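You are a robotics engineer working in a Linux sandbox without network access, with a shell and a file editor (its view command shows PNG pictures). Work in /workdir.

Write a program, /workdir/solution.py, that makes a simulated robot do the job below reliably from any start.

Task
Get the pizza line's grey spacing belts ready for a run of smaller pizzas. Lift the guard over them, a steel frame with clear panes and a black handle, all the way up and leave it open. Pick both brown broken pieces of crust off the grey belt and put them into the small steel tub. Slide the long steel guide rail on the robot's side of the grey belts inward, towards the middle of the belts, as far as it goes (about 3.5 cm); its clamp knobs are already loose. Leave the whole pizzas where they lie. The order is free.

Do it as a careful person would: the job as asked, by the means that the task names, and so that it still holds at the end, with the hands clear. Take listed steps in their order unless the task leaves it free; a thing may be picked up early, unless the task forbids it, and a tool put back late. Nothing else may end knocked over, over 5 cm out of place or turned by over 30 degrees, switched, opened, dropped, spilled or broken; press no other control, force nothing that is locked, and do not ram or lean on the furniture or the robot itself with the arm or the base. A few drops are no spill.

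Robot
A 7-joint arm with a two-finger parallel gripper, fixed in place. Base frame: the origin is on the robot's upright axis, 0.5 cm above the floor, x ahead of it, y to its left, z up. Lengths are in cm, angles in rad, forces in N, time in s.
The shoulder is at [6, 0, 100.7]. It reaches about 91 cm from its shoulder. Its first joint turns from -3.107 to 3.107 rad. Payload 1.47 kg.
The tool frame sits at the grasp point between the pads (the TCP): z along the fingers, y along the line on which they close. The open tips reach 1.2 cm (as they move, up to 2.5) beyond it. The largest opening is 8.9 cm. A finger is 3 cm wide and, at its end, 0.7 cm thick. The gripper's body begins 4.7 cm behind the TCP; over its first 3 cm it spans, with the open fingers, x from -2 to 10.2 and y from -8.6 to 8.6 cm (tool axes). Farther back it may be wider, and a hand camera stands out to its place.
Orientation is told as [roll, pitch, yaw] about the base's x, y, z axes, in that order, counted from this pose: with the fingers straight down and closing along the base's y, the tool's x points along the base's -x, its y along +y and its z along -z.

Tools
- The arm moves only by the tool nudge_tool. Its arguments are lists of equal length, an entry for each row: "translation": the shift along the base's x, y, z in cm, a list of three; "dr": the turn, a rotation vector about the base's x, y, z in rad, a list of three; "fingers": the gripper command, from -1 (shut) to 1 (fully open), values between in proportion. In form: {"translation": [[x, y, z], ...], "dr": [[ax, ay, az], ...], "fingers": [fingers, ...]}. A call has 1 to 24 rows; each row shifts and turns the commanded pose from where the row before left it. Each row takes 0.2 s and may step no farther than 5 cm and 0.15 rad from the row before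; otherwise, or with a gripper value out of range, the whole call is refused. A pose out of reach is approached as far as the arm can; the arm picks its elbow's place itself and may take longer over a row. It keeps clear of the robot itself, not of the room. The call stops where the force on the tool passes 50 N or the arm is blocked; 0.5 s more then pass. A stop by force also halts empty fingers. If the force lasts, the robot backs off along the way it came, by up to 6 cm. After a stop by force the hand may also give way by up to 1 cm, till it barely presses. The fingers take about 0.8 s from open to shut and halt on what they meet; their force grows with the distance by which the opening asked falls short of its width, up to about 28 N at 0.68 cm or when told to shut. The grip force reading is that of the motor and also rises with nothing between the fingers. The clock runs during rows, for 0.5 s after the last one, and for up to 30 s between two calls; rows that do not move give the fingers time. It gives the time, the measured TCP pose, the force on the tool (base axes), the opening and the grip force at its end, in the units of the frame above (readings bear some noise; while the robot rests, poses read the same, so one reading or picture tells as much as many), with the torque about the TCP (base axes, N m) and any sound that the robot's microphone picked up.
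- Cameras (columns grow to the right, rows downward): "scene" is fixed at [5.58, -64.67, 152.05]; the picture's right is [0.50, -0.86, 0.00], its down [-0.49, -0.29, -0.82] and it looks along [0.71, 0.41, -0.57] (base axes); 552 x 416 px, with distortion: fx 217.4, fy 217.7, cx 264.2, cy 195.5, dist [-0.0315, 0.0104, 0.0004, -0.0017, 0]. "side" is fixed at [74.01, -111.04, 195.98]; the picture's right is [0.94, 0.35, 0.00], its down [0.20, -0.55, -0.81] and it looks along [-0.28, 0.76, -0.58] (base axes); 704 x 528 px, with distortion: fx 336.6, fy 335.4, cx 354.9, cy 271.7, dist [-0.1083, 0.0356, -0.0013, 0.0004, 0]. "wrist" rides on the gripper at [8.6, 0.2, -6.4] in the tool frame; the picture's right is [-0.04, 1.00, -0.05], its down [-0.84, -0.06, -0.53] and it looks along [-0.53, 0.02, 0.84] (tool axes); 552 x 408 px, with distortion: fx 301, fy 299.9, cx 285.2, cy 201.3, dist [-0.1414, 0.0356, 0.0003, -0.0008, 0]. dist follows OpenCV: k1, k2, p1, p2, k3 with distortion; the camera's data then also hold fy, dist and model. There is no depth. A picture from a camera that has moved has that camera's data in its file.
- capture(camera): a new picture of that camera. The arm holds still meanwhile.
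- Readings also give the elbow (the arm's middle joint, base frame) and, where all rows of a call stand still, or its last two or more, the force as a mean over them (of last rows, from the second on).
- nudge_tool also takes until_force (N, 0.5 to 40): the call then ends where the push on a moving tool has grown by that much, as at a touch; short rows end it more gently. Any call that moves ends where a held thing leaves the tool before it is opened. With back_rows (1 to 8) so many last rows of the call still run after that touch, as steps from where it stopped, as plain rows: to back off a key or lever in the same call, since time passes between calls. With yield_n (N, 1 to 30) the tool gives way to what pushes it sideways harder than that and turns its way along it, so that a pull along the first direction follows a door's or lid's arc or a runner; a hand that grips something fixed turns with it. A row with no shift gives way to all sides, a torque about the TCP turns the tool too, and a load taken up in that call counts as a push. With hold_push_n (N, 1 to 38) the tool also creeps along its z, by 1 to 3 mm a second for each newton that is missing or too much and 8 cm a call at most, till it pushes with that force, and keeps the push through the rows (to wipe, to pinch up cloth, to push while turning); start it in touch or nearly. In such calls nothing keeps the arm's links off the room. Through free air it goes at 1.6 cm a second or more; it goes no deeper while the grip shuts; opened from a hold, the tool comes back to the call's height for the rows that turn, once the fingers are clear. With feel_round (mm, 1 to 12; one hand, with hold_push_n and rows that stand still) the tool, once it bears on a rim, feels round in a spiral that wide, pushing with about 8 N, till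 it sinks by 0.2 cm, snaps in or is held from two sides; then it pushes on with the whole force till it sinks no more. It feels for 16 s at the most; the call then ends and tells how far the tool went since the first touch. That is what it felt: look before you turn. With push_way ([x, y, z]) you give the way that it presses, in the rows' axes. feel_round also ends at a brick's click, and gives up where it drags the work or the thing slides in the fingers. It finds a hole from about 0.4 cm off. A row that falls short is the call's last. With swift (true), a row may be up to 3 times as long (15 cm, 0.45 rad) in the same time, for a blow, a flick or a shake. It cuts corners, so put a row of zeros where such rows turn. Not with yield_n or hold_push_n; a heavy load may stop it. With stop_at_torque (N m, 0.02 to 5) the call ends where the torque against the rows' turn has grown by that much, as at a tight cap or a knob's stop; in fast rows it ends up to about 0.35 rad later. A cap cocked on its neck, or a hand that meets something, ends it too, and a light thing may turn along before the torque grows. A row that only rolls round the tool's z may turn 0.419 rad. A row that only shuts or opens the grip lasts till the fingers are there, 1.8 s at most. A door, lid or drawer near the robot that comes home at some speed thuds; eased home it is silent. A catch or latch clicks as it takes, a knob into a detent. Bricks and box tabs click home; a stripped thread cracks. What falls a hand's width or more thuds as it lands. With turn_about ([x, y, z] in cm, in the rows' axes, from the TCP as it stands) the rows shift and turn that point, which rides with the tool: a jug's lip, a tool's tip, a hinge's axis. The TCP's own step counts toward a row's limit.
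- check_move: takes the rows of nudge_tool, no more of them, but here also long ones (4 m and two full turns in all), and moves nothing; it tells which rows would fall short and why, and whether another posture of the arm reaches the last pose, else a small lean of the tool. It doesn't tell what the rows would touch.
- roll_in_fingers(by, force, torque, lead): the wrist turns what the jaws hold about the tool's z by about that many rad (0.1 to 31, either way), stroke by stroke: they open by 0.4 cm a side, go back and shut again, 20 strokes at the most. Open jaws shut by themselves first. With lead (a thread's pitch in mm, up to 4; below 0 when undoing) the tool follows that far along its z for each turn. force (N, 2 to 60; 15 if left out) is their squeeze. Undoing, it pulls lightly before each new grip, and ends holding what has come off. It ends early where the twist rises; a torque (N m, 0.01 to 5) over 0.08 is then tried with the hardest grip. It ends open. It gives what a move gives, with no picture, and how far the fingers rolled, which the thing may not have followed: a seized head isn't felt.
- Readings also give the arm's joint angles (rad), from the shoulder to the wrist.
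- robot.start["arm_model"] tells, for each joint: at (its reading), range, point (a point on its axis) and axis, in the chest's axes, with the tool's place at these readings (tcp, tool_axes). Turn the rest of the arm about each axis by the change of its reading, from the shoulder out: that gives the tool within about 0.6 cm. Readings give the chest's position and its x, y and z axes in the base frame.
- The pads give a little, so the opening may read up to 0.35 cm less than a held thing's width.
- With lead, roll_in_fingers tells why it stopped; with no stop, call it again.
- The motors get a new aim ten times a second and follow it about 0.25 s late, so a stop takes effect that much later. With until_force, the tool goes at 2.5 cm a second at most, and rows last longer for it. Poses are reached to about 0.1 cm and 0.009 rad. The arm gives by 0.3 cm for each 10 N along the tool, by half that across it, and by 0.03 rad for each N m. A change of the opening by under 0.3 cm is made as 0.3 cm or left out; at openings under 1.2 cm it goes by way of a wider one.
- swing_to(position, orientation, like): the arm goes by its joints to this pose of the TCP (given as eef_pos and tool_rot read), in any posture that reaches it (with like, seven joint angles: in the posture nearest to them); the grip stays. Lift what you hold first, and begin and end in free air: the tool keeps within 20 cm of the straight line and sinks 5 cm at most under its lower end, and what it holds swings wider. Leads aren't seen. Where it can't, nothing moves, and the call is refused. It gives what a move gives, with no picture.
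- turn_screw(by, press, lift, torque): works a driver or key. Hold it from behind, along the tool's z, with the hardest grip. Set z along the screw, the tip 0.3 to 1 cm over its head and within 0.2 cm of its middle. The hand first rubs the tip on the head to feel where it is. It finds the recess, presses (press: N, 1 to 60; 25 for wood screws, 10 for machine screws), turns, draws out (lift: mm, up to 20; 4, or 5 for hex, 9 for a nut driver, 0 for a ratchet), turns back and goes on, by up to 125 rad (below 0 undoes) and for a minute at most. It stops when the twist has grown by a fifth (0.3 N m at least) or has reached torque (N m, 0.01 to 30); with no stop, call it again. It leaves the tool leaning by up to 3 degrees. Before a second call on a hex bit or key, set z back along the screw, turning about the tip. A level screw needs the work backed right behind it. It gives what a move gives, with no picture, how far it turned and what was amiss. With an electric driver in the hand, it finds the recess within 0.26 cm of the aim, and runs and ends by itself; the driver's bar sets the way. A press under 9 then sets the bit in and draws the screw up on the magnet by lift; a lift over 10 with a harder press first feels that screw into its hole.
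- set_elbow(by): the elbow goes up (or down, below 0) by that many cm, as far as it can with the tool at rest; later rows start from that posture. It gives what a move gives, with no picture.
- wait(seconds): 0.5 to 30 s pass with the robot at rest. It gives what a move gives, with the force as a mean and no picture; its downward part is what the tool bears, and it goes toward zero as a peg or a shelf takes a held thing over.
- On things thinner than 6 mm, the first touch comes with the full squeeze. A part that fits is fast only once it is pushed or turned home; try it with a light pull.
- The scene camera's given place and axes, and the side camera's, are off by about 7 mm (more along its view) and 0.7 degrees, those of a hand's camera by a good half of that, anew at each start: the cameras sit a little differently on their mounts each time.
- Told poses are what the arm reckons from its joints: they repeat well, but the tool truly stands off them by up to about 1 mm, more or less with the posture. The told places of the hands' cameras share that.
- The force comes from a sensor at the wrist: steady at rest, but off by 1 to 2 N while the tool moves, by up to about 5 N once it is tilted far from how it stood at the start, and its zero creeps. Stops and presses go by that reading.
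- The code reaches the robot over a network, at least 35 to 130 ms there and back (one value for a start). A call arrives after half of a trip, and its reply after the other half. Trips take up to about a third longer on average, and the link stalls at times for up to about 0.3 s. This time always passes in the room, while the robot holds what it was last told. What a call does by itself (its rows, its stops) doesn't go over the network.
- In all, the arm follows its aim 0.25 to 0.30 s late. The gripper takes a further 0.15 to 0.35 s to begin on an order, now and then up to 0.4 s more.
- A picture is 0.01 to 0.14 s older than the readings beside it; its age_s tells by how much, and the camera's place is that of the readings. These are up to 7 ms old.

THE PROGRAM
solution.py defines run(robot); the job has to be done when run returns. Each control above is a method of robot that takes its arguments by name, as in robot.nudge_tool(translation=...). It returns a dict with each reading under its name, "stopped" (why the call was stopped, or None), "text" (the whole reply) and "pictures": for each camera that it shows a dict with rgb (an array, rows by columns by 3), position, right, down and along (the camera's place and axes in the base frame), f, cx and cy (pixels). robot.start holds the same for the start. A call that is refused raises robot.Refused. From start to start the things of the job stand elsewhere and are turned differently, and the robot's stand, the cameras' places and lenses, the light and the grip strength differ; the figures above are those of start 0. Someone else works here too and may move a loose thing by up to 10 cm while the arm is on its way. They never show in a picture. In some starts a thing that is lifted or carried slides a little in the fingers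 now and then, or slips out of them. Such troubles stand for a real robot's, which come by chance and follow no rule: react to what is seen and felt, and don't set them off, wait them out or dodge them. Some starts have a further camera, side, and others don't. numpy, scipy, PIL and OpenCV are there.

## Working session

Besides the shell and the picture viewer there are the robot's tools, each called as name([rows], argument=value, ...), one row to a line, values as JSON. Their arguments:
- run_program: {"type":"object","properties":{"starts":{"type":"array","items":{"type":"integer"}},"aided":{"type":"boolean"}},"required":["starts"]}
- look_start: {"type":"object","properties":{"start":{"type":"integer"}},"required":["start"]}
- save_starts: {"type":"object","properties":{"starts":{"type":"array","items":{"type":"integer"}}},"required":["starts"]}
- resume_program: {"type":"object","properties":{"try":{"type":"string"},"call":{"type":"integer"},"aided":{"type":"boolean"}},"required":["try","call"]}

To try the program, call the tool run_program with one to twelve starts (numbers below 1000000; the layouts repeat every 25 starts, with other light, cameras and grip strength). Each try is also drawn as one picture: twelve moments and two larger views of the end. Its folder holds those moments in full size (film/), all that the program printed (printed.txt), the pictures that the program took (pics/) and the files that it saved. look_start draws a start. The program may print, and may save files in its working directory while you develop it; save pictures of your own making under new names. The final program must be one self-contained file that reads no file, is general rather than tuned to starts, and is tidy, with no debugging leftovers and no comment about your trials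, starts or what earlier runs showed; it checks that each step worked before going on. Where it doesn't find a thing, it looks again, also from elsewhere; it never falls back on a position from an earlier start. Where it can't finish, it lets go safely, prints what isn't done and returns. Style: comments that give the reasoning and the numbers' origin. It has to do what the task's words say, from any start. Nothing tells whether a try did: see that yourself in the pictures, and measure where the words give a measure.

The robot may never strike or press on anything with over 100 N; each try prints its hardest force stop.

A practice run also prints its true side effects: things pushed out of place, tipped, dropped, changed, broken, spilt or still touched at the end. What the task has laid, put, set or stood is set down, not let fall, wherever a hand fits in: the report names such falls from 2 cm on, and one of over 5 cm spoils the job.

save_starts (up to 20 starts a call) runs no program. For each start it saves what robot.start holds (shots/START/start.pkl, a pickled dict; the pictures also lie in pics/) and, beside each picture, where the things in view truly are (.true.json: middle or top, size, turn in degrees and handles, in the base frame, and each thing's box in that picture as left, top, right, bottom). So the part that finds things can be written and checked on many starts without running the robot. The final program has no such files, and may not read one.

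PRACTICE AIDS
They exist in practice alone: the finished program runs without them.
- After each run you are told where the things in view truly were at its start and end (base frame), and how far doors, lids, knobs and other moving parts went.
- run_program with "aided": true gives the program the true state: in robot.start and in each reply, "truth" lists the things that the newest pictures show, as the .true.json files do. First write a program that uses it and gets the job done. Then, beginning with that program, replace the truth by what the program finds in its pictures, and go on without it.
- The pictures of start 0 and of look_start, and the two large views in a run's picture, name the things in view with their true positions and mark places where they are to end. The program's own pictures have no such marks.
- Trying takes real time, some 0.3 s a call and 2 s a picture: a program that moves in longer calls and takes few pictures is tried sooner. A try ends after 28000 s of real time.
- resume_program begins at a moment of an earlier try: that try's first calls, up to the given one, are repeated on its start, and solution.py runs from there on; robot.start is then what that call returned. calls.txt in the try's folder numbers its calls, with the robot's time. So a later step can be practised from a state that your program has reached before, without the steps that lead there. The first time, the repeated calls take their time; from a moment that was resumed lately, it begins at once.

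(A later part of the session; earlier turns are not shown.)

```bash
cd /workdir && cat src/p3.py
```

```text
# ------------------------------------------------------------------------------ ways of working

FINGER_GAP = 0.1        # between fingers and belt in a pinch: the arm's own accuracy
SQUEEZE = 0.45          # crust is soft and tears: giving by this part of its width takes 1 to 2 N
RELEASE = 2.2           # opens the fingers by that squeeze and 0.5 cm more on either side
LIFT = 5.5              # takes a crust well clear of a pizza's top
CRUSTS = 2              # from the task
FORK_PLAY = 0.9         # lets the bar roll and slide between the fingers
BAR_WIDTH = 1.65        # the handle's bar, as the gripper reads it
GUARD_HIGH = 40         # degrees from which the hand can get beneath the handle to push it


def nearest_heading(heading, wanted):
    """Of a line's two directions, the one nearer to a wanted heading."""
    return wanted + (heading - wanted + 90) % 180 - 90


def fork_pose(angle, slant, side, back=0.4):
    """Fingers above and below the handle's bar, with the camera downstream.

    slant: degrees that they point up against the guard; side: degrees that they point downstream.
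    """
    axes = turn(Y * np.radians(angle - slant)) @ aim(side, 90, -90)
    return Pose(on_guard(handle_bar(4.0), angle) - axes[:, 2] * back, axes)


def lift_paths(first):
    """Guard angles and fork poses for lifting the guard, the highest and squarest first.

    The handle ends 78 cm over the belts, where the arm cannot stand square to the guard, so the
    bar rolls in a loose fork. Its way must always cross the fingers, or it would slide out of them.
    """
    for top, side in itertools.product((51, 50, 49, 48, 47, 45, 42), (10, -10, 25, -25, 40)):
        angles = np.linspace(first, top, 33)
        poses = [fork_pose(angle, np.interp(angle, [4, 18, top - 3], [-5, 15, 55]),
                           np.interp(angle, [20, top], [side, 32])) for angle in angles]
        approach = [shifted(poses[0], -poses[0].axes[:, 2] * back) for back in (8, 6, 4, 2)]
        yield np.r_[[first] * len(approach), angles], approach + poses


def poke_path(first):
    """Guard angles and poses of shut fingers that push the handle up from below, past the stop."""
    angles = np.r_[[first] * 3, np.linspace(first, GUARD_OPEN + 1.2, 12)]
    poses = []
    for angle, back in zip(angles, np.r_[6, 4, 2, np.zeros(12)]):
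        axes = turn(Y * np.radians(angle - 82)) @ aim(25, 90)
        poses.append(Pose(on_guard(handle_bar(2.0), angle) - axes[:, 2] * (3.8 + back), axes))
    return angles, poses


def pick_ways(crust, shoulder, tried):
    """Ways to a pinch on a crust: from above, down to the belt, then along it round the crust.

    The last stretch is for crusts beyond the sensor rod, which the camera has to pass beneath.
    Pinched endwise a crust tends to turn out of the fingers, so that comes last, and so do
    pinches like the ones that were tried before.
    """
    ahead, ways = bearing(crust.at - shoulder), []
    tried = [pinch.axes for pinch in tried if length((pinch.at - crust.at)[:2]) < 4]
    for endwise, skew in itertools.product((False, True), (0, -12, 12, -24, 24)):
        long, wide = (crust.width, crust.length) if endwise else (crust.length, crust.width)
        heading = nearest_heading(crust.heading + 90 * endwise, ahead) + skew
        opening = min(WIDEST, wide + 2.8 + 3 * abs(np.sin(np.radians(skew))))
        far_end = crust.at + level(heading) * long / 2 + Z * CRUST_TOP
        for tilt, short in itertools.product((0, 12, 22, 30, 38, 46, 54, 59, 63), (0, 0.6, 1.2)):
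            axes = aim(heading, tilt)
            # Only a corner of each pad is as low as the crust; this is where that part is centred.
            patch = np.interp(tilt, [0, 12, 22, 30, 63], [1.5, 1.0, 0.4, 0.1, -0.2])
            pinch = Pose(crust.at - level(heading) * (patch + short) + Z * FINGER_GAP
                         - lowest_corner(axes, wide - SQUEEZE * crust.width), axes)
            cost = (2.5 * endwise + (skew / 28) ** 2 + 25 * (short / long) ** 2 + tilt / 120
                    + sum(max(0, 1 - 2 * length(turn_between(axes, old))) for old in tried))
            for slide in (0, 2, 3.5, 5, 6.5, 8, 10, 13, 16):
                low = shifted(pinch, -level(heading) * slide)
                above = shifted(low, Z * LIFT - level(heading) * 1.5)
                if (far_end - above.at) @ axes[:, 0] < 7.5:     # the picture ends at 9 cm
                    ways.append(Way(cost + slide / 60, [above, low, pinch], opening))
    return ways


def drop_ways(tub, opening, shoulder, taken):
    """Ways from over the tub's rim to its floor; taken: where crusts lie in it already."""
    ahead, ways = bearing(tub.at - shoulder), []
    for skew, tilt in itertools.product((0, -20, 20, -40, 40), (10, 18, 24, 30, 36, 44, 52)):
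        heading = ahead + skew
        axes = aim(heading, tilt)
        for forward, aside, short in itertools.product(np.arange(-3, 5, 1.5), (0, -1.5, 1.5),
                                                       (0, 1.2, 2.4)):
            spot = tub.at + level(heading) * forward + level(heading + 90) * aside
            low = Pose(spot + Z * (TUB_FLOOR + short) - lowest_corner(axes, opening), axes)
            over = shifted(low, Z * (TUB_HEIGHT + 3.5 - short) - level(heading) * tilt / 12)
            crowded = sum(max(0, 1 - length((spot - other)[:2]) / 5) for other in taken)
            ways.append(Way(0.5 * short ** 2 + crowded + abs(skew) / 300, [over, low], opening))
    return ways


def carry_ways(first, last, opening):
    """Ways along the belts, low and well inside their edges, past the laser eye's near side."""
    ways = [Way(1.8, [first, shifted(first, Z * max(0, last.at[2] - first.at[2])), last], opening)]
    for x, z, tilt in itertools.product((11, 8, 5, 2), (8, 9.5, 12, 15), (30, 42, 54)):
        axes = aim(bearing(last.axes[:, 2]) / 2, tilt)
        corners = [(max(first.at[1] - 5, -33), z), (-33, z), (min(last.at[1] + 24, -33), z),
                   (last.at[1] + 17, max(z, last.at[2]))]
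        poses = [Pose(np.array([x, y, z]), axes) for y, z in corners if y < first.at[1]]
        ways.append(Way((11 - x) / 8 + z / 8, [first, *poses, last], opening))
    return ways


def nearer_ways(first, opening):
    """Ways to set a crust down again on the near part of the grey belt, which is open above."""
    ways = []
    for x, y, tilt in itertools.product((10, 12), (-16, -13), (50, 42, 34)):
        axes = aim(bearing(first.axes[:, 0]), tilt)
        low = Pose(np.array([x, y, FINGER_GAP]) - lowest_corner(axes, opening), axes)
        ways.append(Way(x / 20 - tilt / 100, [first, shifted(low, Z * LIFT), low], opening))
    return ways


def rail_ways(slid):
    """Ways of shut fingers down beside the rail's outer edge and on to its stop."""
    ways = []
    for y, heading, tilt in itertools.product((-13, -16, -20), (0, 15, 30), (15, 5, 25, 35)):
        edge = RAIL_OUTER + (y - RAIL_KINK) * np.tan(np.radians(RAIL_FLARE))
        touch = Pose(np.array([edge - FINGER_HALF - 0.15, y, RAIL_TOP]), aim(heading, tilt))
        beside = shifted(touch, X * (slid - 2.5))
        poses = [shifted(beside, Z * 6), beside, shifted(touch, X * RAIL_TRAVEL)]
        ways.append(Way(-y / 100 + heading / 200 + abs(tilt - 15) / 100, poses, 0.0))
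    return ways


# -------------------------------------------------------------------------------------- the job

class Job:
    def __init__(self, robot):
        self.robot = robot
        self.line = Line([0, 0, BELT_HEIGHT, 0])
        self.hand = Hand(robot, self.line)
        view, tool = View(robot.start['pictures']['wrist'], self.line, robot.start), self.hand.pose
        self.lens = tool.axes.T @ (view.pose.at - tool.at)      # the hand's camera, in tool axes
        self.sight = tool.axes.T @ view.pose.axes[:, 2]
        self.lens_error, self.cast = find_lens_error(view), None
        self.pinches = []                   # the poses in which crusts were gone for
        self.laid = []                      # where crusts were let go, from the tub's middle
        self.in_tub, self.covered = 0, 0.0  # the crusts in it, and the area they were seen to cover
        self.stacked = False                # whether one more may lie on top of those

    # ---- looking

    def picture(self):
        picture = self.robot.capture(camera='wrist')['pictures']['wrist']
        if self.lens_error is None and self.hand.opening > 4:
            self.lens_error = find_lens_error(View(picture, self.line, self.hand.reading))
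        return View(picture, self.line, self.hand.reading, self.lens_error, self.cast)

    def views(self, point, stances):
        """Pictures of a point, from each stance (heading, tilt, roll, distance) that has room."""
        for heading, tilt, roll, distance in stances:
            axes = aim(heading, tilt, roll)
            if self.hand.go(Pose(point - axes @ (self.lens + self.sight * distance), axes)):
                yield self.picture()

    def views_from_above(self, point, distance):
        """Up to three pictures of a place on the belts, each taken only when it is asked for."""
        ahead = bearing(point - self.hand.arm.shoulder())
        stances = [(ahead + skew, tilt, 0, distance + farther) for farther in (0, 6)
                   for skew, tilt in ((0, 48), (0, 34), (-15, 58), (15, 22), (-25, 40), (0, 70))]
        return itertools.islice(self.views(np.array(point, float), stances), 3)

    def find_line(self):
        """Place the line roughly by the fixed cameras, then finely by the hand's camera."""
        hand, line = self.hand, self.line
        views = [View(picture, line) for camera, picture in self.robot.start['pictures'].items()
                 if camera != 'wrist']
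        rough = find_place(views, close=False)
        for angle in (0, -0.8, -0.8, 2.4):  # failing that, look round by turning the hand in place
            if rough is None:
                hand.move([Pose(hand.pose.at, turn(Z * angle) @ hand.pose.axes)], until_force=5)
                views.append(self.picture())
                rough = find_place(views, close=False)
        if rough is None:
            raise Trouble('the blue belt is not to be seen')
        line.move_to(rough)
        line.doubt, views = 4.0, []         # a fixed camera's 0.7 degrees, twice over, at 1.5 m
        if self.lens_error is not None:
            hand.grip(0)                    # shut fingers hide less
        for y in (-50, -28, -62, -40):
            for view in itertools.islice(self.views_from_above((12, y, 0), 50), 1):
                views.append(view)
                place = find_place(views, close=True)
                if place is not None and length(place - rough) < 12:
                    line.move_to(place)
                    line.doubt, self.cast = 0.0, view.cast
                    line.tub = line.tub or find_tub(view)
                    line.pizzas = find_pizzas(view, line.pizzas)
                    if len(views) > 1:
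                        return
        raise Trouble('the blue belt is not clear from close by')

    # ---- the guard

    def see_guard(self, likely):
        """The guard's angle, by its handle; it is looked for first where it is likely to be."""
        for angle in sorted((4, 20, 35, 50), key=lambda angle: abs(angle - likely)):
            tilt = np.interp(angle, [4, 50], [70, 115])
            stances = [(heading, tilt + more, -90, 27) for more in (0, -18, 18)
                       for heading in (45, 25, 5, 65, -15)]
            for view in itertools.islice(self.views(on_guard(handle_bar(1.0), angle), stances), 3):
                seen = find_guard(view)
                if seen is not None:
                    self.line.guard = (seen, seen)
                    return seen
            self.line.guard = (0.0, GUARD_OPEN)     # keep clear of all that it sweeps
        raise Trouble("the guard's handle is not to be seen")

    def open_guard(self):
        angle = self.see_guard(self.line.guard[0])
        if angle < GUARD_HIGH:
            self.lift_guard(angle)
            angle = self.see_guard(GUARD_OPEN)
        short = 1.0                         # degrees: 1.6 cm at the handle, as well as it is seen
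        if GUARD_HIGH <= angle < GUARD_OPEN - short:
            short = 2.5 if self.push_guard_home(angle) else short
            angle = self.see_guard(GUARD_OPEN)
        if angle < GUARD_OPEN - short:
            raise Trouble(f'the guard stands at {angle:.0f} of {GUARD_OPEN:.0f} degrees')

    def lift_guard(self, angle):
        hand = self.hand
        lifts = [(hand.plan(poses, angles), angles, poses) for angles, poses in lift_paths(angle)
                 if hand.arm.spare_reach(poses[-1]) > 0.5]
        lifts = [lift for lift in lifts if lift[0]]
        if not lifts:
            raise Trouble("the guard's handle is out of reach")
        plan, angles, poses = max(lifts, key=lambda lift: lift[1][-1] + 2 * min(lift[0].room, 2.5))
        hand.swing(plan.joints)
        hand.grip(5.0)
        hand.move(poses[:5], until_force=6)
        try:
            hand.grip(0)
            if not BAR_WIDTH - 0.6 < hand.opening < BAR_WIDTH + 2.4:    # off centre, one pad halts
                raise Trouble(f'the fingers shut to {hand.opening:.1f} cm at the handle')
            hand.grip(hand.opening + FORK_PLAY)
            hand.move(poses[5:8], until_force=40)
            hand.grip(BAR_WIDTH + FORK_PLAY)
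            hand.move(poses[8:-4], step=2.0)
            hand.follow(poses[-4:], until_force=25)                     # the stop may come first
        finally:                            # the guard stays where it is left, or rises on its own
            reached = angles[np.argmin([length(pose.at - hand.pose.at) for pose in poses])]
            self.line.guard = (angle, reached) if reached < GUARD_HIGH else (reached, GUARD_OPEN)
            hand.grip(max(hand.asked, BAR_WIDTH + FORK_PLAY))
            hand.follow([shifted(hand.pose, -hand.pose.axes[:, 2] * 10)])

    def push_guard_home(self, angle):
        """Push the handle up with shut fingers, which reach farther; True if the stop is felt."""
        hand = self.hand
        angles, poses = poke_path(angle)
        plan = hand.plan(poses, np.minimum(angles, GUARD_OPEN))
        if not plan:
            raise Trouble("the guard's stop is out of reach")
        hand.grip(0)
        hand.swing(plan.joints)
        stopped = hand.follow(poses, step=0.4, until_force=25)
        self.line.guard = (angle, GUARD_OPEN)
        hand.move([shifted(hand.pose, -hand.pose.axes[:, 2] * 10)])
        return bool(stopped)

    # ---- the crusts

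    def see_crusts(self):
        """The crusts on the grey belt or, while one is missing, wherever it may have fallen."""
        places = [self.views_from_above((x, y, 0), 33) for x, y in
                  ((9, -14), (10, -36), (6, -60), (10, -80), (24, -60), (22, -14))]
        for views in places * (1 if self.stacked else 3):
            for view in itertools.islice(views, 1):
                self.line.pizzas = find_pizzas(view, self.line.pizzas)
                crusts = find_crusts(view)
                if crusts or self.in_tub >= CRUSTS:
                    return crusts
        return []

    def see_tub(self):
        """Find the tub, first where it was last seen; gives the picture that shows it."""
        points = [self.line.tub.at - 3 * X] if self.line.tub else []
        for point, distance in zip(points + [(12, -60, 0), (12, -78, 0)], (38, 50, 50)):
            for view in self.views_from_above(point, distance):
                tub = find_tub(view)
                if tub:
                    self.line.tub = tub
                    return view
        raise Trouble('the tub is not to be seen')

    def check_tub(self, laid):
        """Count one more crust in the tub if more of its floor is covered than before.

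        A crust covers 10 to 15 square cm. One that was laid there may hide the other beneath it;
        that is believed only as long as it is not found anywhere else.
        """
        covered = crust_area(self.see_tub())
        more = bool(covered > self.covered + 4.5)
        self.in_tub += more
        self.stacked, self.covered = laid and not more, covered

    def clear_crusts(self):
        failures = 0
        while failures < 6:
            crusts = sorted(self.see_crusts(), key=lambda crust: crust.at[0])
            if not crusts:
                break
            crust = crusts.pop(failures // 2 % len(crusts))     # the nearest, unless it resists
            self.line.crusts = crusts
            if not self.line.tub:
                self.see_tub()
            try:
                self.pick(*self.approach(crust))
                if self.put_in_tub():
                    self.check_tub(laid=True)
            except Trouble as trouble:
                print(f'Trying again: {trouble}.')
                failures += 1
                self.back_out()
                self.check_tub(laid=False)
        if failures == 6 or self.in_tub + self.stacked < CRUSTS:
            raise Trouble(f'{self.in_tub} of {CRUSTS} are seen in the tub')

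    def approach(self, crust):
        """Open the fingers over a crust and look again from there; the crust and the way to it."""
        hand, tried = self.hand, self.pinches
        for _ in range(3):
            under = 'pizza' if crust.at[2] > PIZZA_TOP / 2 else 'belts'
            way, plan = hand.choose(pick_ways(crust, hand.arm.shoulder(), tried), (under,))
            if way is None:
                raise Trouble('a crust lies where the fingers cannot get at it')
            self.pinches = tried + way.poses[-1:]
            hand.swing(plan.joints)
            hand.grip(way.opening)
            before, crusts = crust, find_crusts(self.picture())
            if not crusts:
                break
            crust, *self.line.crusts = sorted(crusts, key=lambda seen: length(seen.at - before.at))
            turned = nearest_heading(crust.heading, before.heading) - before.heading
            if length(crust.at - before.at) < 0.8 and abs(turned) < 20:
                return crust, [shifted(pose, crust.at - before.at) for pose in way.poses]
        raise Trouble('the crust is no longer where it was seen')

    def pick(self, crust, poses):
        hand, (above, low, pinch) = self.hand, poses
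        middle = (crust.at + Z * CRUST_TOP / 2 - pinch.at) @ pinch.axes
        hand.move([above, shifted(low, Z * 1.3)], until_force=3)
        touched = hand.follow([shifted(low, -Z * 2.5)], step=0.12, until_force=1.5)
        felt = (hand.pose.at + lowest_corner(hand.pose.axes, hand.opening) - crust.at) * Z
        if not touched or felt[2] > 1:
            raise Trouble('the belt is not felt where it was seen')
        above, low, pinch = (shifted(pose, felt) for pose in poses)
        hand.move([low])
        hand.move([pinch], step=0.4, until_force=5)
        endwise = abs(pinch.axes[:, 1] @ level(crust.heading)) > 0.7
        hand.grip((crust.length if endwise else crust.width) - SQUEEZE * crust.width)
        # The crust may swivel about the pinch, so it is given the room of a whole circle.
        circle = turn(np.outer(np.arange(12) * np.pi / 6, Y)) @ X * (crust.length / 2 - 1.2)
        hand.load = np.c_[middle + circle, np.ones(12)]
        hand.move([shifted(pinch, Z * 0.25), shifted(low, Z * 0.25), above], step=0.6,
                  until_force=10)
        self.check_hold()

    def check_hold(self):
        """The crust is too soft and light to be felt, so look; gives the picture."""
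        view = self.picture()
        if not holds_crust(view):
            self.hand.load = NO_LOAD
            raise Trouble('the crust is not between the fingers')
        return view

    def carry(self, goal):
        """Take the crust to a pose along the belts; False if the arm's posture forbids it."""
        hand = self.hand
        way, _ = hand.choose(carry_ways(hand.pose, goal, hand.opening), from_here=True)
        if way:
            hand.move(way.poses[1:], step=2.0)
        return way is not None

    def set_down_nearer(self):
        """Under the sensor rod the wrist may be too twisted to go on; a new grip undoes that."""
        hand = self.hand
        if hand.pose.at[0] < 13 or hand.pose.at[1] < -25:
            return False
        opening = hand.opening + RELEASE
        way, _ = hand.choose(nearer_ways(hand.pose, opening), ('belts',), from_here=True)
        if way:
            hand.move(way.poses[1:2], step=1.5)
            self.set_down()
            hand.move(way.poses[1:2], step=1.2)
        return way is not None

    def set_down(self):
        hand = self.hand
        hand.follow([shifted(hand.pose, -Z * hand.pose.at[2])], step=0.25, until_force=2)
        hand.grip(hand.opening + RELEASE)
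        hand.load = NO_LOAD

    def put_in_tub(self):
        """Lay the held crust on the tub's floor; False if it had to be set down for a new grip."""
        hand, line = self.hand, self.line
        opening = hand.opening + RELEASE
        for _ in range(4):
            tub, taken = line.tub, [line.tub.at + spot for spot in self.laid]
            way, plan = hand.choose(drop_ways(tub, opening, hand.arm.shoulder(), taken), ('belts',))
            if way is None:
                raise Trouble('the tub is out of reach')
            over, low = way.poses
            carried = self.carry(over)
            if not carried and self.set_down_nearer():
                return False
            if not carried or not hand.plan(subdivide(way.poses, 1, 1), from_here=True):
                hand.swing(plan.joints)
            line.tub = find_tub(self.check_hold())      # it may have been moved meanwhile
            if line.tub is None:
                self.see_tub()
            elif (length(line.tub.at - tub.at) < 0.8
                  and abs(nearest_heading(line.tub.heading, tub.heading) - tub.heading) < 8):
                break
        else:
            raise Trouble('the tub is seen somewhere else each time')
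        over, low = (shifted(pose, line.tub.at - tub.at) for pose in way.poses)
        if not hand.follow([over, shifted(low, Z * 1.5)], until_force=3):
            hand.follow([shifted(low, -Z * 0.7)], step=0.15, until_force=1.5)
        if hand.pose.at[2] > low.at[2] + 2 * CRUST_TOP:
            hand.move([over])
            raise Trouble("the hand was stopped above the tub's floor")
        self.check_hold()
        middle = hand.pose.at + hand.pose.axes @ hand.load[:, :3].mean(axis=0)
        self.laid.append(middle - line.tub.at)
        hand.grip(opening)
        hand.load = NO_LOAD
        hand.move([over], step=1.2)
        return True

    # ---- the rail

    def slide_rail(self):
        hand, line = self.hand, self.line
        way, plan = hand.choose(rail_ways(line.rail), ('rail',))
        if way is None:
            raise Trouble('the rail is out of reach')
        above, beside, home = way.poses
        beyond = shifted(home, X * 2)
        hand.grip(0)
        hand.swing(plan.joints)
        hand.move([beside], until_force=4)

        def push(force):
            if not hand.follow([beyond], step=0.15, until_force=force):
                raise Trouble('the rail or its stop is not felt')
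            return hand.pose.at[0]

        out = push(2) - line.rail
        for force in (16, 28, 40):          # push no harder than it takes to reach the stop
            push(force)
            hand.move([shifted(hand.pose, -X)])
            line.rail = push(2) - out       # a light touch tells where it stays by itself
            if line.rail > RAIL_TRAVEL - 0.3:
                break
        hand.move([shifted(hand.pose, -X * 2.5), above])
        if line.rail < RAIL_TRAVEL - 0.7:
            raise Trouble(f'the rail went only {line.rail:.1f} cm')

    # ---- after trouble

    def back_out(self):
        """Set down what is held, then go back the way the hand came until it has room again."""
        hand = self.hand
        if len(hand.load) and holds_crust(self.picture()):
            self.set_down()
        hand.load = NO_LOAD
        for pose in hand.trail[::-1]:
            if hand.hand_room([hand.pose], hand.opening)[0] > 2:
                break
            hand.follow([pose], until_force=15)

    def attempt(self, step, tries):
        """Run a step until its checks pass; gives the last trouble if they never do."""
        for _ in range(tries):
            try:
                return step()
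            except (Trouble, self.robot.Refused) as error:
                trouble = error
                self.back_out()
        return trouble


def run(robot):
    job = Job(robot)
    trouble = job.attempt(job.find_line, 2)
    if trouble:
        print(f'Nothing is done: {trouble}.')
        return
    # The guard comes first to make room for the hand, and the rail after the crusts for the same
    # reason. The last look at the guard shows that it has stayed up, and leaves the hand clear.
    job.attempt(job.open_guard, 3)
    for part, step in (('putting the crusts into the tub', job.clear_crusts),
                       ('sliding the rail in', job.slide_rail),
                       ('opening the guard', job.open_guard)):
        trouble = job.attempt(step, 2)
        if trouble:
            print(f'Not done: {part}; {trouble}.')
```

```bash
cd /workdir && cat src/p1.py src/p2.py src/p3.py > solution.py && awk 'length>100' solution.py | wc -l && python3 -m py_compile solution.py && (python3 -m pyflakes solution.py 2>&1 | head) ; grep -n -i -E "open\(|pickle|truth|DBG|log\(|start [0-9]|trial|earlier run" solution.py; wc solution.py
```

```text
0
python3.13: No module named pyflakes
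626:        self.light = np.log(rgb.max(axis=2) + 10)
 1413  9058 72508 solution.py
```

run_program(starts=[901,902,903,904,905,906,909,910,914,916,917,923])

```text
start 901: the program ran to its end; ended at 198 s after 96 calls; force stops 0; side effects: none; picture: runs/026_start901/film.png
truly, at the start (base frame, cm): guard lid middle [117.1, 9.1, 122.7], turned to 7.9 degrees (shut 0.0, open 52.0); piece of crust middle [77.3, -28.0, 91.0]; scrap tub middle [32.1, -64.4, 94.2], turned -66.0 degrees; piece of crust middle [83.1, -37.5, 91.0]; aisle side guide rail middle [102.1, 9.3, 97.2], slid to 0.0 (shut 0.0, open 3.5); aisle side entry clamp knob middle [77.9, -11.4, 107.2], turned to 180.0 degrees (shut 0.0, open 180.0)
truly, at the end (base frame, cm): guard lid middle [124.6, 0.6, 159.1], turned to 52.0 degrees (shut 0.0, open 52.0); piece of crust middle [30.5, -65.8, 91.4]; scrap tub middle [32.1, -64.4, 94.2], turned -66.0 degrees; piece of crust middle [34.5, -66.7, 91.4]; aisle side guide rail middle [104.4, 6.6, 97.2], slid to 3.5 (shut 0.0, open 3.5)
truly, parts that move: guard lid turns from 0 (shut) to 52 (open) degrees: 7.9 at the start, 7.9 to 52 on the way, 52 at the end; aisle side guide rail slides from 0 (shut) to 35 (open) mm: 0 at the start, 0 to 35 on the way, 35 at the end; aisle side entry clamp knob turns from 0 (shut) to 180 (open) degrees: 180 at the start, 180 to 180 on the way, 180 at the end; first air knob turns from 0 (shut) to 270 (open) degrees: 180 at the start, 180 to 180 on the way, 180 at the end; second air knob turns from 0 (shut) to 270 (open) degrees: 180 at the start, 180 to 180 on the way, 180 at the end; cabinet side entry clamp knob turns from 0 (shut) to 180 (open) degrees: 0 at the start,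 0 to 0 on the way, 0 at the end

start 902: the program ran to its end; ended at 202 s after 95 calls; force stops 0; side effects: none; picture: runs/026_start902/film.png
truly, at the start (base frame, cm): guard lid middle [110.6, 19.1, 122.4], turned to 8.1 degrees (shut 0.0, open 52.0); piece of crust middle [75.2, -22.3, 90.6]; scrap tub middle [35.1, -64.6, 93.8], turned -136.0 degrees; piece of crust middle [82.1, -31.1, 90.5]; aisle side guide rail middle [95.6, 17.5, 96.8], slid to 0.0 (shut 0.0, open 3.5); aisle side entry clamp knob middle [74.0, -5.8, 106.7], turned to 180.0 degrees (shut 0.0, open 180.0)
truly, at the end (base frame, cm): guard lid middle [119.0, 11.5, 158.7], turned to 52.0 degrees (shut 0.0, open 52.0); piece of crust middle [34.1, -65.8, 91.0]; scrap tub middle [35.1, -64.6, 93.8], turned -136.0 degrees; piece of crust middle [34.7, -65.9, 92.1]; aisle side guide rail middle [98.2, 15.2, 96.8], slid to 3.5 (shut 0.0, open 3.5)
truly, parts that move: guard lid turns from 0 (shut) to 52 (open) degrees: 8.1 at the start, 7.9 to 52 on the way, 52 at the end; aisle side guide rail slides from 0 (shut) to 35 (open) mm: 0 at the start, 0 to 35 on the way, 35 at the end; aisle side entry clamp knob turns from 0 (shut) to 180 (open) degrees: 180 at the start, 180 to 180 on the way, 180 at the end; first air knob turns from 0 (shut) to 270 (open) degrees: 180 at the start, 180 to 180 on the way, 180 at the end; second air knob turns from 0 (shut) to 270 (open) degrees: 180 at the start, 180 to 180 on the way, 180 at the end; cabinet side entry clamp knob turns from 0 (shut) to 180 (open) degrees: 0 at the start, 0 to 0 on the way, 0 at the end

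start 903: the program ran to its end; ended at 202 s after 98 calls; force stops 0; side effects: none; picture: runs/026_start903/film.png
truly, at the start (base frame, cm): guard lid middle [77.8, 81.1, 121.5], turned to 6.6 degrees (shut 0.0, open 52.0); piece of crust middle [74.4, 26.8, 90.9]; scrap tub middle [70.7, -29.9, 94.2], turned -6.0 degrees; piece of crust middle [85.1, 23.9, 90.9]; aisle side guide rail middle [66.7, 70.9, 97.1], slid to 0.0 (shut 0.0, open 3.5)
truly, at the end (base frame, cm): guard lid middle [89.0, 80.2, 159.0], turned to 52.0 degrees (shut 0.0, open 52.0); piece of crust middle [70.5, -32.0, 91.3]; scrap tub middle [70.7, -29.9, 94.2], turned -6.0 degrees; piece of crust middle [73.0, -31.9, 91.7]; aisle side guide rail middle [70.2, 70.6, 97.1], slid to 3.5 (shut 0.0, open 3.5)
truly, parts that move: guard lid turns from 0 (shut) to 52 (open) degrees: 6.6 at the start, 6.6 to 52 on the way, 52 at the end; aisle side guide rail slides from 0 (shut) to 35 (open) mm: 0 at the start, 0 to 35 on the way, 35 at the end; aisle side entry clamp knob turns from 0 (shut) to 180 (open) degrees: 180 at the start, 180 to 180 on the way, 180 at the end; first air knob turns from 0 (shut) to 270 (open) degrees: 180 at the start, 180 to 180 on the way, 180 at the end; second air knob turns from 0 (shut) to 270 (open) degrees: 180 at the start, 180 to 180 on the way, 180 at the end; cabinet side entry clamp knob turns from 0 (shut) to 180 (open) degrees: 0 at the start, 0 to 0 on the way, 0 at the end

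start 904: the program ran to its end; ended at 207 s after 100 calls; force stops 0; side effects: none; picture: runs/026_start904/film.png
truly, at the start (base frame, cm): guard lid middle [79.1, 80.8, 115.5], turned to -0.0 degrees (shut 0.0, open 52.0); piece of crust middle [73.4, 26.7, 90.7]; scrap tub middle [70.5, -31.8, 93.9], turned -167.0 degrees; piece of crust middle [84.0, 23.5, 90.7]; aisle side guide rail middle [66.8, 71.0, 96.9], slid to 0.0 (shut 0.0, open 3.5)
truly, at the end (base frame, cm): guard lid middle [89.3, 79.6, 158.8], turned to 52.0 degrees (shut 0.0, open 52.0); piece of crust middle [69.8, -32.7, 91.1]; scrap tub middle [70.5, -31.8, 93.9], turned -167.0 degrees; piece of crust middle [72.7, -33.6, 91.6]; aisle side guide rail middle [70.3, 70.6, 96.9], slid to 3.5 (shut 0.0, open 3.5)
truly, parts that move: guard lid turns from 0 (shut) to 52 (open) degrees: -0 at the start, -0 to 52 on the way, 52 at the end; aisle side guide rail slides from 0 (shut) to 35 (open) mm: 0 at the start, 0 to 35 on the way, 35 at the end; aisle side entry clamp knob turns from 0 (shut) to 180 (open) degrees: 180 at the start, 180 to 180 on the way, 180 at the end; first air knob turns from 0 (shut) to 270 (open) degrees: 180 at the start, 180 to 180 on the way, 180 at the end; second air knob turns from 0 (shut) to 270 (open) degrees: 180 at the start, 180 to 180 on the way, 180 at the end; cabinet side entry clamp knob turns from 0 (shut) to 180 (open) degrees: 0 at the start, 0 to 0 on the way, 0 at the end

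start 905: the program ran to its end; ended at 193 s after 98 calls; force stops 0; side effects: none; picture: runs/026_start905/film.png
truly, at the start (base frame, cm): guard lid middle [79.0, 83.8, 124.5], turned to 10.2 degrees (shut 0.0, open 52.0); piece of crust middle [74.1, 29.5, 90.8]; scrap tub middle [68.2, -27.4, 94.1], turned -157.0 degrees; piece of crust middle [84.8, 26.3, 90.8]; aisle side guide rail middle [67.8, 73.9, 97.0], slid to 0.0 (shut 0.0, open 3.5)
truly, at the end (base frame, cm): guard lid middle [90.4, 82.4, 158.9], turned to 52.0 degrees (shut 0.0, open 52.0); piece of crust middle [67.7, -28.2, 91.2]; scrap tub middle [68.2, -27.4, 94.1], turned -157.0 degrees; piece of crust middle [70.8, -28.8, 91.9]; aisle side guide rail middle [71.3, 73.5, 97.0], slid to 3.5 (shut 0.0, open 3.5)
truly, parts that move: guard lid turns from 0 (shut) to 52 (open) degrees: 10.2 at the start, 10.2 to 52 on the way, 52 at the end; aisle side guide rail slides from 0 (shut) to 35 (open) mm: 0 at the start, 0 to 35 on the way, 35 at the end; aisle side entry clamp knob turns from 0 (shut) to 180 (open) degrees: 180 at the start, 180 to 180 on the way, 180 at the end; first air knob turns from 0 (shut) to 270 (open) degrees: 180 at the start, 180 to 180 on the way, 180 at the end; second air knob turns from 0 (shut) to 270 (open) degrees: 180 at the start, 180 to 180 on the way, 180 at the end; cabinet side entry clamp knob turns from 0 (shut) to 180 (open) degrees: 0 at the start, 0 to 0 on the way, 0 at the end

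start 906: the program ran to its end; ended at 198 s after 96 calls; force stops 0; side effects: none; picture: runs/026_start906/film.png
truly, at the start (base frame, cm): guard lid middle [117.7, 0.0, 115.3], turned to -0.0 degrees (shut 0.0, open 52.0); piece of crust middle [75.3, -34.1, 90.5]; scrap tub middle [27.3, -68.0, 93.9], turned -16.0 degrees; piece of crust middle [80.6, -43.9, 90.5]; aisle side guide rail middle [102.1, 1.8, 96.7], slid to 0.0 (shut 0.0, open 3.5)
truly, at the end (base frame, cm): guard lid middle [124.1, -8.0, 158.6], turned to 52.0 degrees (shut 0.0, open 52.0); piece of crust middle [27.1, -70.6, 90.9]; scrap tub middle [27.3, -68.0, 93.9], turned -16.0 degrees; piece of crust middle [27.0, -68.0, 92.0]; aisle side guide rail middle [104.2, -1.0, 96.7], slid to 3.5 (shut 0.0, open 3.5)
truly, parts that move: guard lid turns from 0 (shut) to 52 (open) degrees: -0 at the start, -0 to 52 on the way, 52 at the end; aisle side guide rail slides from 0 (shut) to 35 (open) mm: 0 at the start, 0 to 35 on the way, 35 at the end; aisle side entry clamp knob turns from 0 (shut) to 180 (open) degrees: 180 at the start, 180 to 180 on the way, 180 at the end; first air knob turns from 0 (shut) to 270 (open) degrees: 180 at the start, 180 to 180 on the way, 180 at the end; second air knob turns from 0 (shut) to 270 (open) degrees: 180 at the start, 180 to 180 on the way, 180 at the end; cabinet side entry clamp knob turns from 0 (shut) to 180 (open) degrees: 0 at the start, 0 to 0 on the way, 0 at the end

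start 909: the program ran to its end; ended at 212 s after 100 calls; force stops 0; side effects: none; picture: runs/026_start909/film.png
truly, at the start (base frame, cm): guard lid middle [111.9, 21.6, 122.1], turned to 7.5 degrees (shut 0.0, open 52.0); piece of crust middle [76.9, -20.1, 90.7]; scrap tub middle [32.2, -57.2, 93.9], turned -41.0 degrees; piece of crust middle [83.8, -28.8, 90.7]; aisle side guide rail middle [97.0, 20.0, 96.9], slid to 0.0 (shut 0.0, open 3.5)
truly, at the end (base frame, cm): guard lid middle [120.4, 14.1, 158.9], turned to 52.0 degrees (shut 0.0, open 52.0); piece of crust middle [31.0, -56.2, 91.1]; scrap tub middle [32.2, -57.2, 93.9], turned -41.0 degrees; piece of crust middle [31.6, -58.6, 91.8]; aisle side guide rail middle [99.6, 17.6, 96.9], slid to 3.5 (shut 0.0, open 3.5)
truly, parts that move: guard lid turns from 0 (shut) to 52 (open) degrees: 7.5 at the start, 7.5 to 52 on the way, 52 at the end; aisle side guide rail slides from 0 (shut) to 35 (open) mm: 0 at the start, 0 to 35 on the way, 35 at the end; aisle side entry clamp knob turns from 0 (shut) to 180 (open) degrees: 180 at the start, 180 to 180 on the way, 180 at the end; first air knob turns from 0 (shut) to 270 (open) degrees: 180 at the start, 180 to 180 on the way, 180 at the end; second air knob turns from 0 (shut) to 270 (open) degrees: 180 at the start, 180 to 180 on the way, 180 at the end; cabinet side entry clamp knob turns from 0 (shut) to 180 (open) degrees: 0 at the start, 0 to 0 on the way, 0 at the end

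start 910: the program ran to its end; ended at 190 s after 96 calls; force stops 0; side effects: none; picture: runs/026_start910/film.png
truly, at the start (base frame, cm): guard lid middle [115.6, 18.3, 124.3], turned to 9.6 degrees (shut 0.0, open 52.0); piece of crust middle [79.7, -22.7, 91.1]; scrap tub middle [35.9, -62.5, 94.3], turned 136.0 degrees; piece of crust middle [86.4, -31.5, 91.1]; aisle side guide rail middle [100.7, 16.8, 97.3], slid to 0.0 (shut 0.0, open 3.5)
truly, at the end (base frame, cm): guard lid middle [124.0, 10.5, 159.2], turned to 52.0 degrees (shut 0.0, open 52.0); piece of crust middle [34.0, -62.3, 91.5]; scrap tub middle [35.9, -62.5, 94.3], turned 136.0 degrees; piece of crust middle [31.8, -62.8, 92.3]; aisle side guide rail middle [103.3, 14.5, 97.3], slid to 3.5 (shut 0.0, open 3.5)
truly, parts that move: guard lid turns from 0 (shut) to 52 (open) degrees: 9.6 at the start, 9.6 to 52 on the way, 52 at the end; aisle side guide rail slides from 0 (shut) to 35 (open) mm: 0 at the start, 0 to 35 on the way, 35 at the end; aisle side entry clamp knob turns from 0 (shut) to 180 (open) degrees: 180 at the start, 180 to 180 on the way, 180 at the end; first air knob turns from 0 (shut) to 270 (open) degrees: 180 at the start, 180 to 180 on the way, 180 at the end; second air knob turns from 0 (shut) to 270 (open) degrees: 180 at the start, 180 to 180 on the way, 180 at the end; cabinet side entry clamp knob turns from 0 (shut) to 180 (open) degrees: 0 at the start, 0 to 0 on the way, 0 at the end

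start 914: the program ran to its end; ended at 192 s after 94 calls; force stops 0; side effects: none; picture: runs/026_start914/film.png
truly, at the start (base frame, cm): guard lid middle [112.2, 4.1, 122.0], turned to 6.4 degrees (shut 0.0, open 52.0); piece of crust middle [71.7, -32.3, 91.6]; scrap tub middle [28.8, -69.1, 94.9], turned -162.0 degrees; piece of crust middle [77.4, -41.9, 91.6]; aisle side guide rail middle [97.1, 4.5, 97.8], slid to 0.0 (shut 0.0, open 3.5)
truly, at the end (base frame, cm): guard lid middle [119.5, -4.4, 159.7], turned to 52.0 degrees (shut 0.0, open 52.0); piece of crust middle [28.0, -70.5, 92.0]; scrap tub middle [28.8, -69.1, 94.9], turned -162.0 degrees; piece of crust middle [28.2, -67.4, 93.0]; aisle side guide rail middle [99.4, 1.9, 97.8], slid to 3.5 (shut 0.0, open 3.5)
truly, parts that move: guard lid turns from 0 (shut) to 52 (open) degrees: 6.4 at the start, 6.3 to 52 on the way, 52 at the end; aisle side guide rail slides from 0 (shut) to 35 (open) mm: 0 at the start, 0 to 35 on the way, 35 at the end; aisle side entry clamp knob turns from 0 (shut) to 180 (open) degrees: 180 at the start, 180 to 180 on the way, 180 at the end; first air knob turns from 0 (shut) to 270 (open) degrees: 180 at the start, 180 to 180 on the way, 180 at the end; second air knob turns from 0 (shut) to 270 (open) degrees: 180 at the start, 180 to 180 on the way, 180 at the end; cabinet side entry clamp knob turns from 0 (shut) to 180 (open) degrees: 0 at the start, 0 to 0 on the way, 0 at the end

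start 916: the program ran to its end; ended at 210 s after 106 calls; force stops 0; side effects: none; picture: runs/026_start916/film.png
truly, at the start (base frame, cm): guard lid middle [117.4, 5.1, 116.2], turned to -0.0 degrees (shut 0.0, open 52.0); piece of crust middle [75.3, -29.4, 91.4]; scrap tub middle [34.2, -69.7, 94.5], turned 24.0 degrees; piece of crust middle [80.6, -39.1, 91.3]; aisle side guide rail middle [101.7, 6.7, 97.6], slid to 0.0 (shut 0.0, open 3.5)
truly, at the end (base frame, cm): guard lid middle [123.8, -2.9, 159.5], turned to 52.0 degrees (shut 0.0, open 52.0); piece of crust middle [33.6, -70.6, 91.8]; scrap tub middle [34.2, -69.7, 94.5], turned 24.0 degrees; piece of crust middle [34.1, -70.8, 92.9]; aisle side guide rail middle [103.9, 4.0, 97.6], slid to 3.5 (shut 0.0, open 3.5)
truly, parts that move: guard lid turns from 0 (shut) to 52 (open) degrees: -0 at the start, -0 to 52 on the way, 52 at the end; aisle side guide rail slides from 0 (shut) to 35 (open) mm: 0 at the start, 0 to 35 on the way, 35 at the end; aisle side entry clamp knob turns from 0 (shut) to 180 (open) degrees: 180 at the start, 180 to 180 on the way, 180 at the end; first air knob turns from 0 (shut) to 270 (open) degrees: 180 at the start, 180 to 180 on the way, 180 at the end; second air knob turns from 0 (shut) to 270 (open) degrees: 180 at the start, 180 to 180 on the way, 180 at the end; cabinet side entry clamp knob turns from 0 (shut) to 180 (open) degrees: 0 at the start, 0 to 0 on the way, 0 at the end

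start 917: the program ran to its end; ended at 199 s after 97 calls; force stops 0; side effects: none; picture: runs/026_start917/film.png
truly, at the start (base frame, cm): guard lid middle [114.9, 5.4, 114.9], turned to -0.0 degrees (shut 0.0, open 52.0); piece of crust middle [74.4, -31.1, 90.2]; scrap tub middle [31.4, -69.0, 93.5], turned 10.0 degrees; piece of crust middle [80.2, -40.5, 90.1]; aisle side guide rail middle [99.2, 6.3, 96.4], slid to 0.0 (shut 0.0, open 3.5)
truly, at the end (base frame, cm): guard lid middle [121.7, -2.3, 158.3], turned to 52.0 degrees (shut 0.0, open 52.0); piece of crust middle [31.9, -71.6, 90.6]; scrap tub middle [31.4, -69.0, 93.5], turned 10.0 degrees; piece of crust middle [30.4, -67.3, 91.1]; aisle side guide rail middle [101.5, 3.6, 96.4], slid to 3.5 (shut 0.0, open 3.5)
truly, parts that move: guard lid turns from 0 (shut) to 52 (open) degrees: -0 at the start, -0 to 52 on the way, 52 at the end; aisle side guide rail slides from 0 (shut) to 35 (open) mm: 0 at the start, 0 to 35 on the way, 35 at the end; aisle side entry clamp knob turns from 0 (shut) to 180 (open) degrees: 180 at the start, 180 to 180 on the way, 180 at the end; second air knob turns from 0 (shut) to 270 (open) degrees: 180 at the start, 180 to 180 on the way, 180 at the end; first air knob turns from 0 (shut) to 270 (open) degrees: 180 at the start, 180 to 180 on the way, 180 at the end; cabinet side entry clamp knob turns from 0 (shut) to 180 (open) degrees: 0 at the start, 0 to 0 on the way, 0 at the end; crumb drawer slides from 0 (shut) to 740 (open) mm: 0 at the start, 0 to 0 on the way, 0 at the end

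start 923: the program ran to its end; ended at 195 s after 96 calls; force stops 0; side effects: none; picture: runs/026_start923/film.png
truly, at the start (base frame, cm): guard lid middle [113.8, 6.4, 123.1], turned to 9.0 degrees (shut 0.0, open 52.0); piece of crust middle [72.7, -29.3, 90.4]; scrap tub middle [34.3, -74.3, 93.8], turned 52.0 degrees; piece of crust middle [78.1, -38.9, 90.3]; aisle side guide rail middle [98.8, 7.1, 96.6], slid to 0.0 (shut 0.0, open 3.5)
truly, at the end (base frame, cm): guard lid middle [121.0, -2.4, 158.5], turned to 52.0 degrees (shut 0.0, open 52.0); piece of crust middle [33.9, -77.6, 90.8]; scrap tub middle [34.3, -74.3, 93.8], turned 52.0 degrees; piece of crust middle [34.1, -74.1, 91.7]; aisle side guide rail middle [101.1, 4.3, 96.6], slid to 3.5 (shut 0.0, open 3.5)
truly, parts that move: guard lid turns from 0 (shut) to 52 (open) degrees: 9 at the start, 9 to 52 on the way, 52 at the end; aisle side guide rail slides from 0 (shut) to 35 (open) mm: 0 at the start, 0 to 35 on the way, 35 at the end; aisle side entry clamp knob turns from 0 (shut) to 180 (open) degrees: 180 at the start, 180 to 180 on the way, 180 at the end; first air knob turns from 0 (shut) to 270 (open) degrees: 180 at the start, 180 to 180 on the way, 180 at the end; second air knob turns from 0 (shut) to 270 (open) degrees: 180 at the start, 180 to 180 on the way, 180 at the end; cabinet side entry clamp knob turns from 0 (shut) to 180 (open) degrees: 0 at the start, 0 to 0 on the way, 0 at the end
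```

```bash
cd /workdir && for d in runs/026_*; do echo "$d: $(cat $d/printed.txt | tr '\n' '|' | cut -c1-300)"; done
```

```text
runs/026_start901: 
runs/026_start902: 
runs/026_start903: 
runs/026_start904: 
runs/026_start905: 
runs/026_start906: 
runs/026_start909: 
runs/026_start910: 
runs/026_start914: 
runs/026_start916: 
runs/026_start917: 
runs/026_start923: 
```

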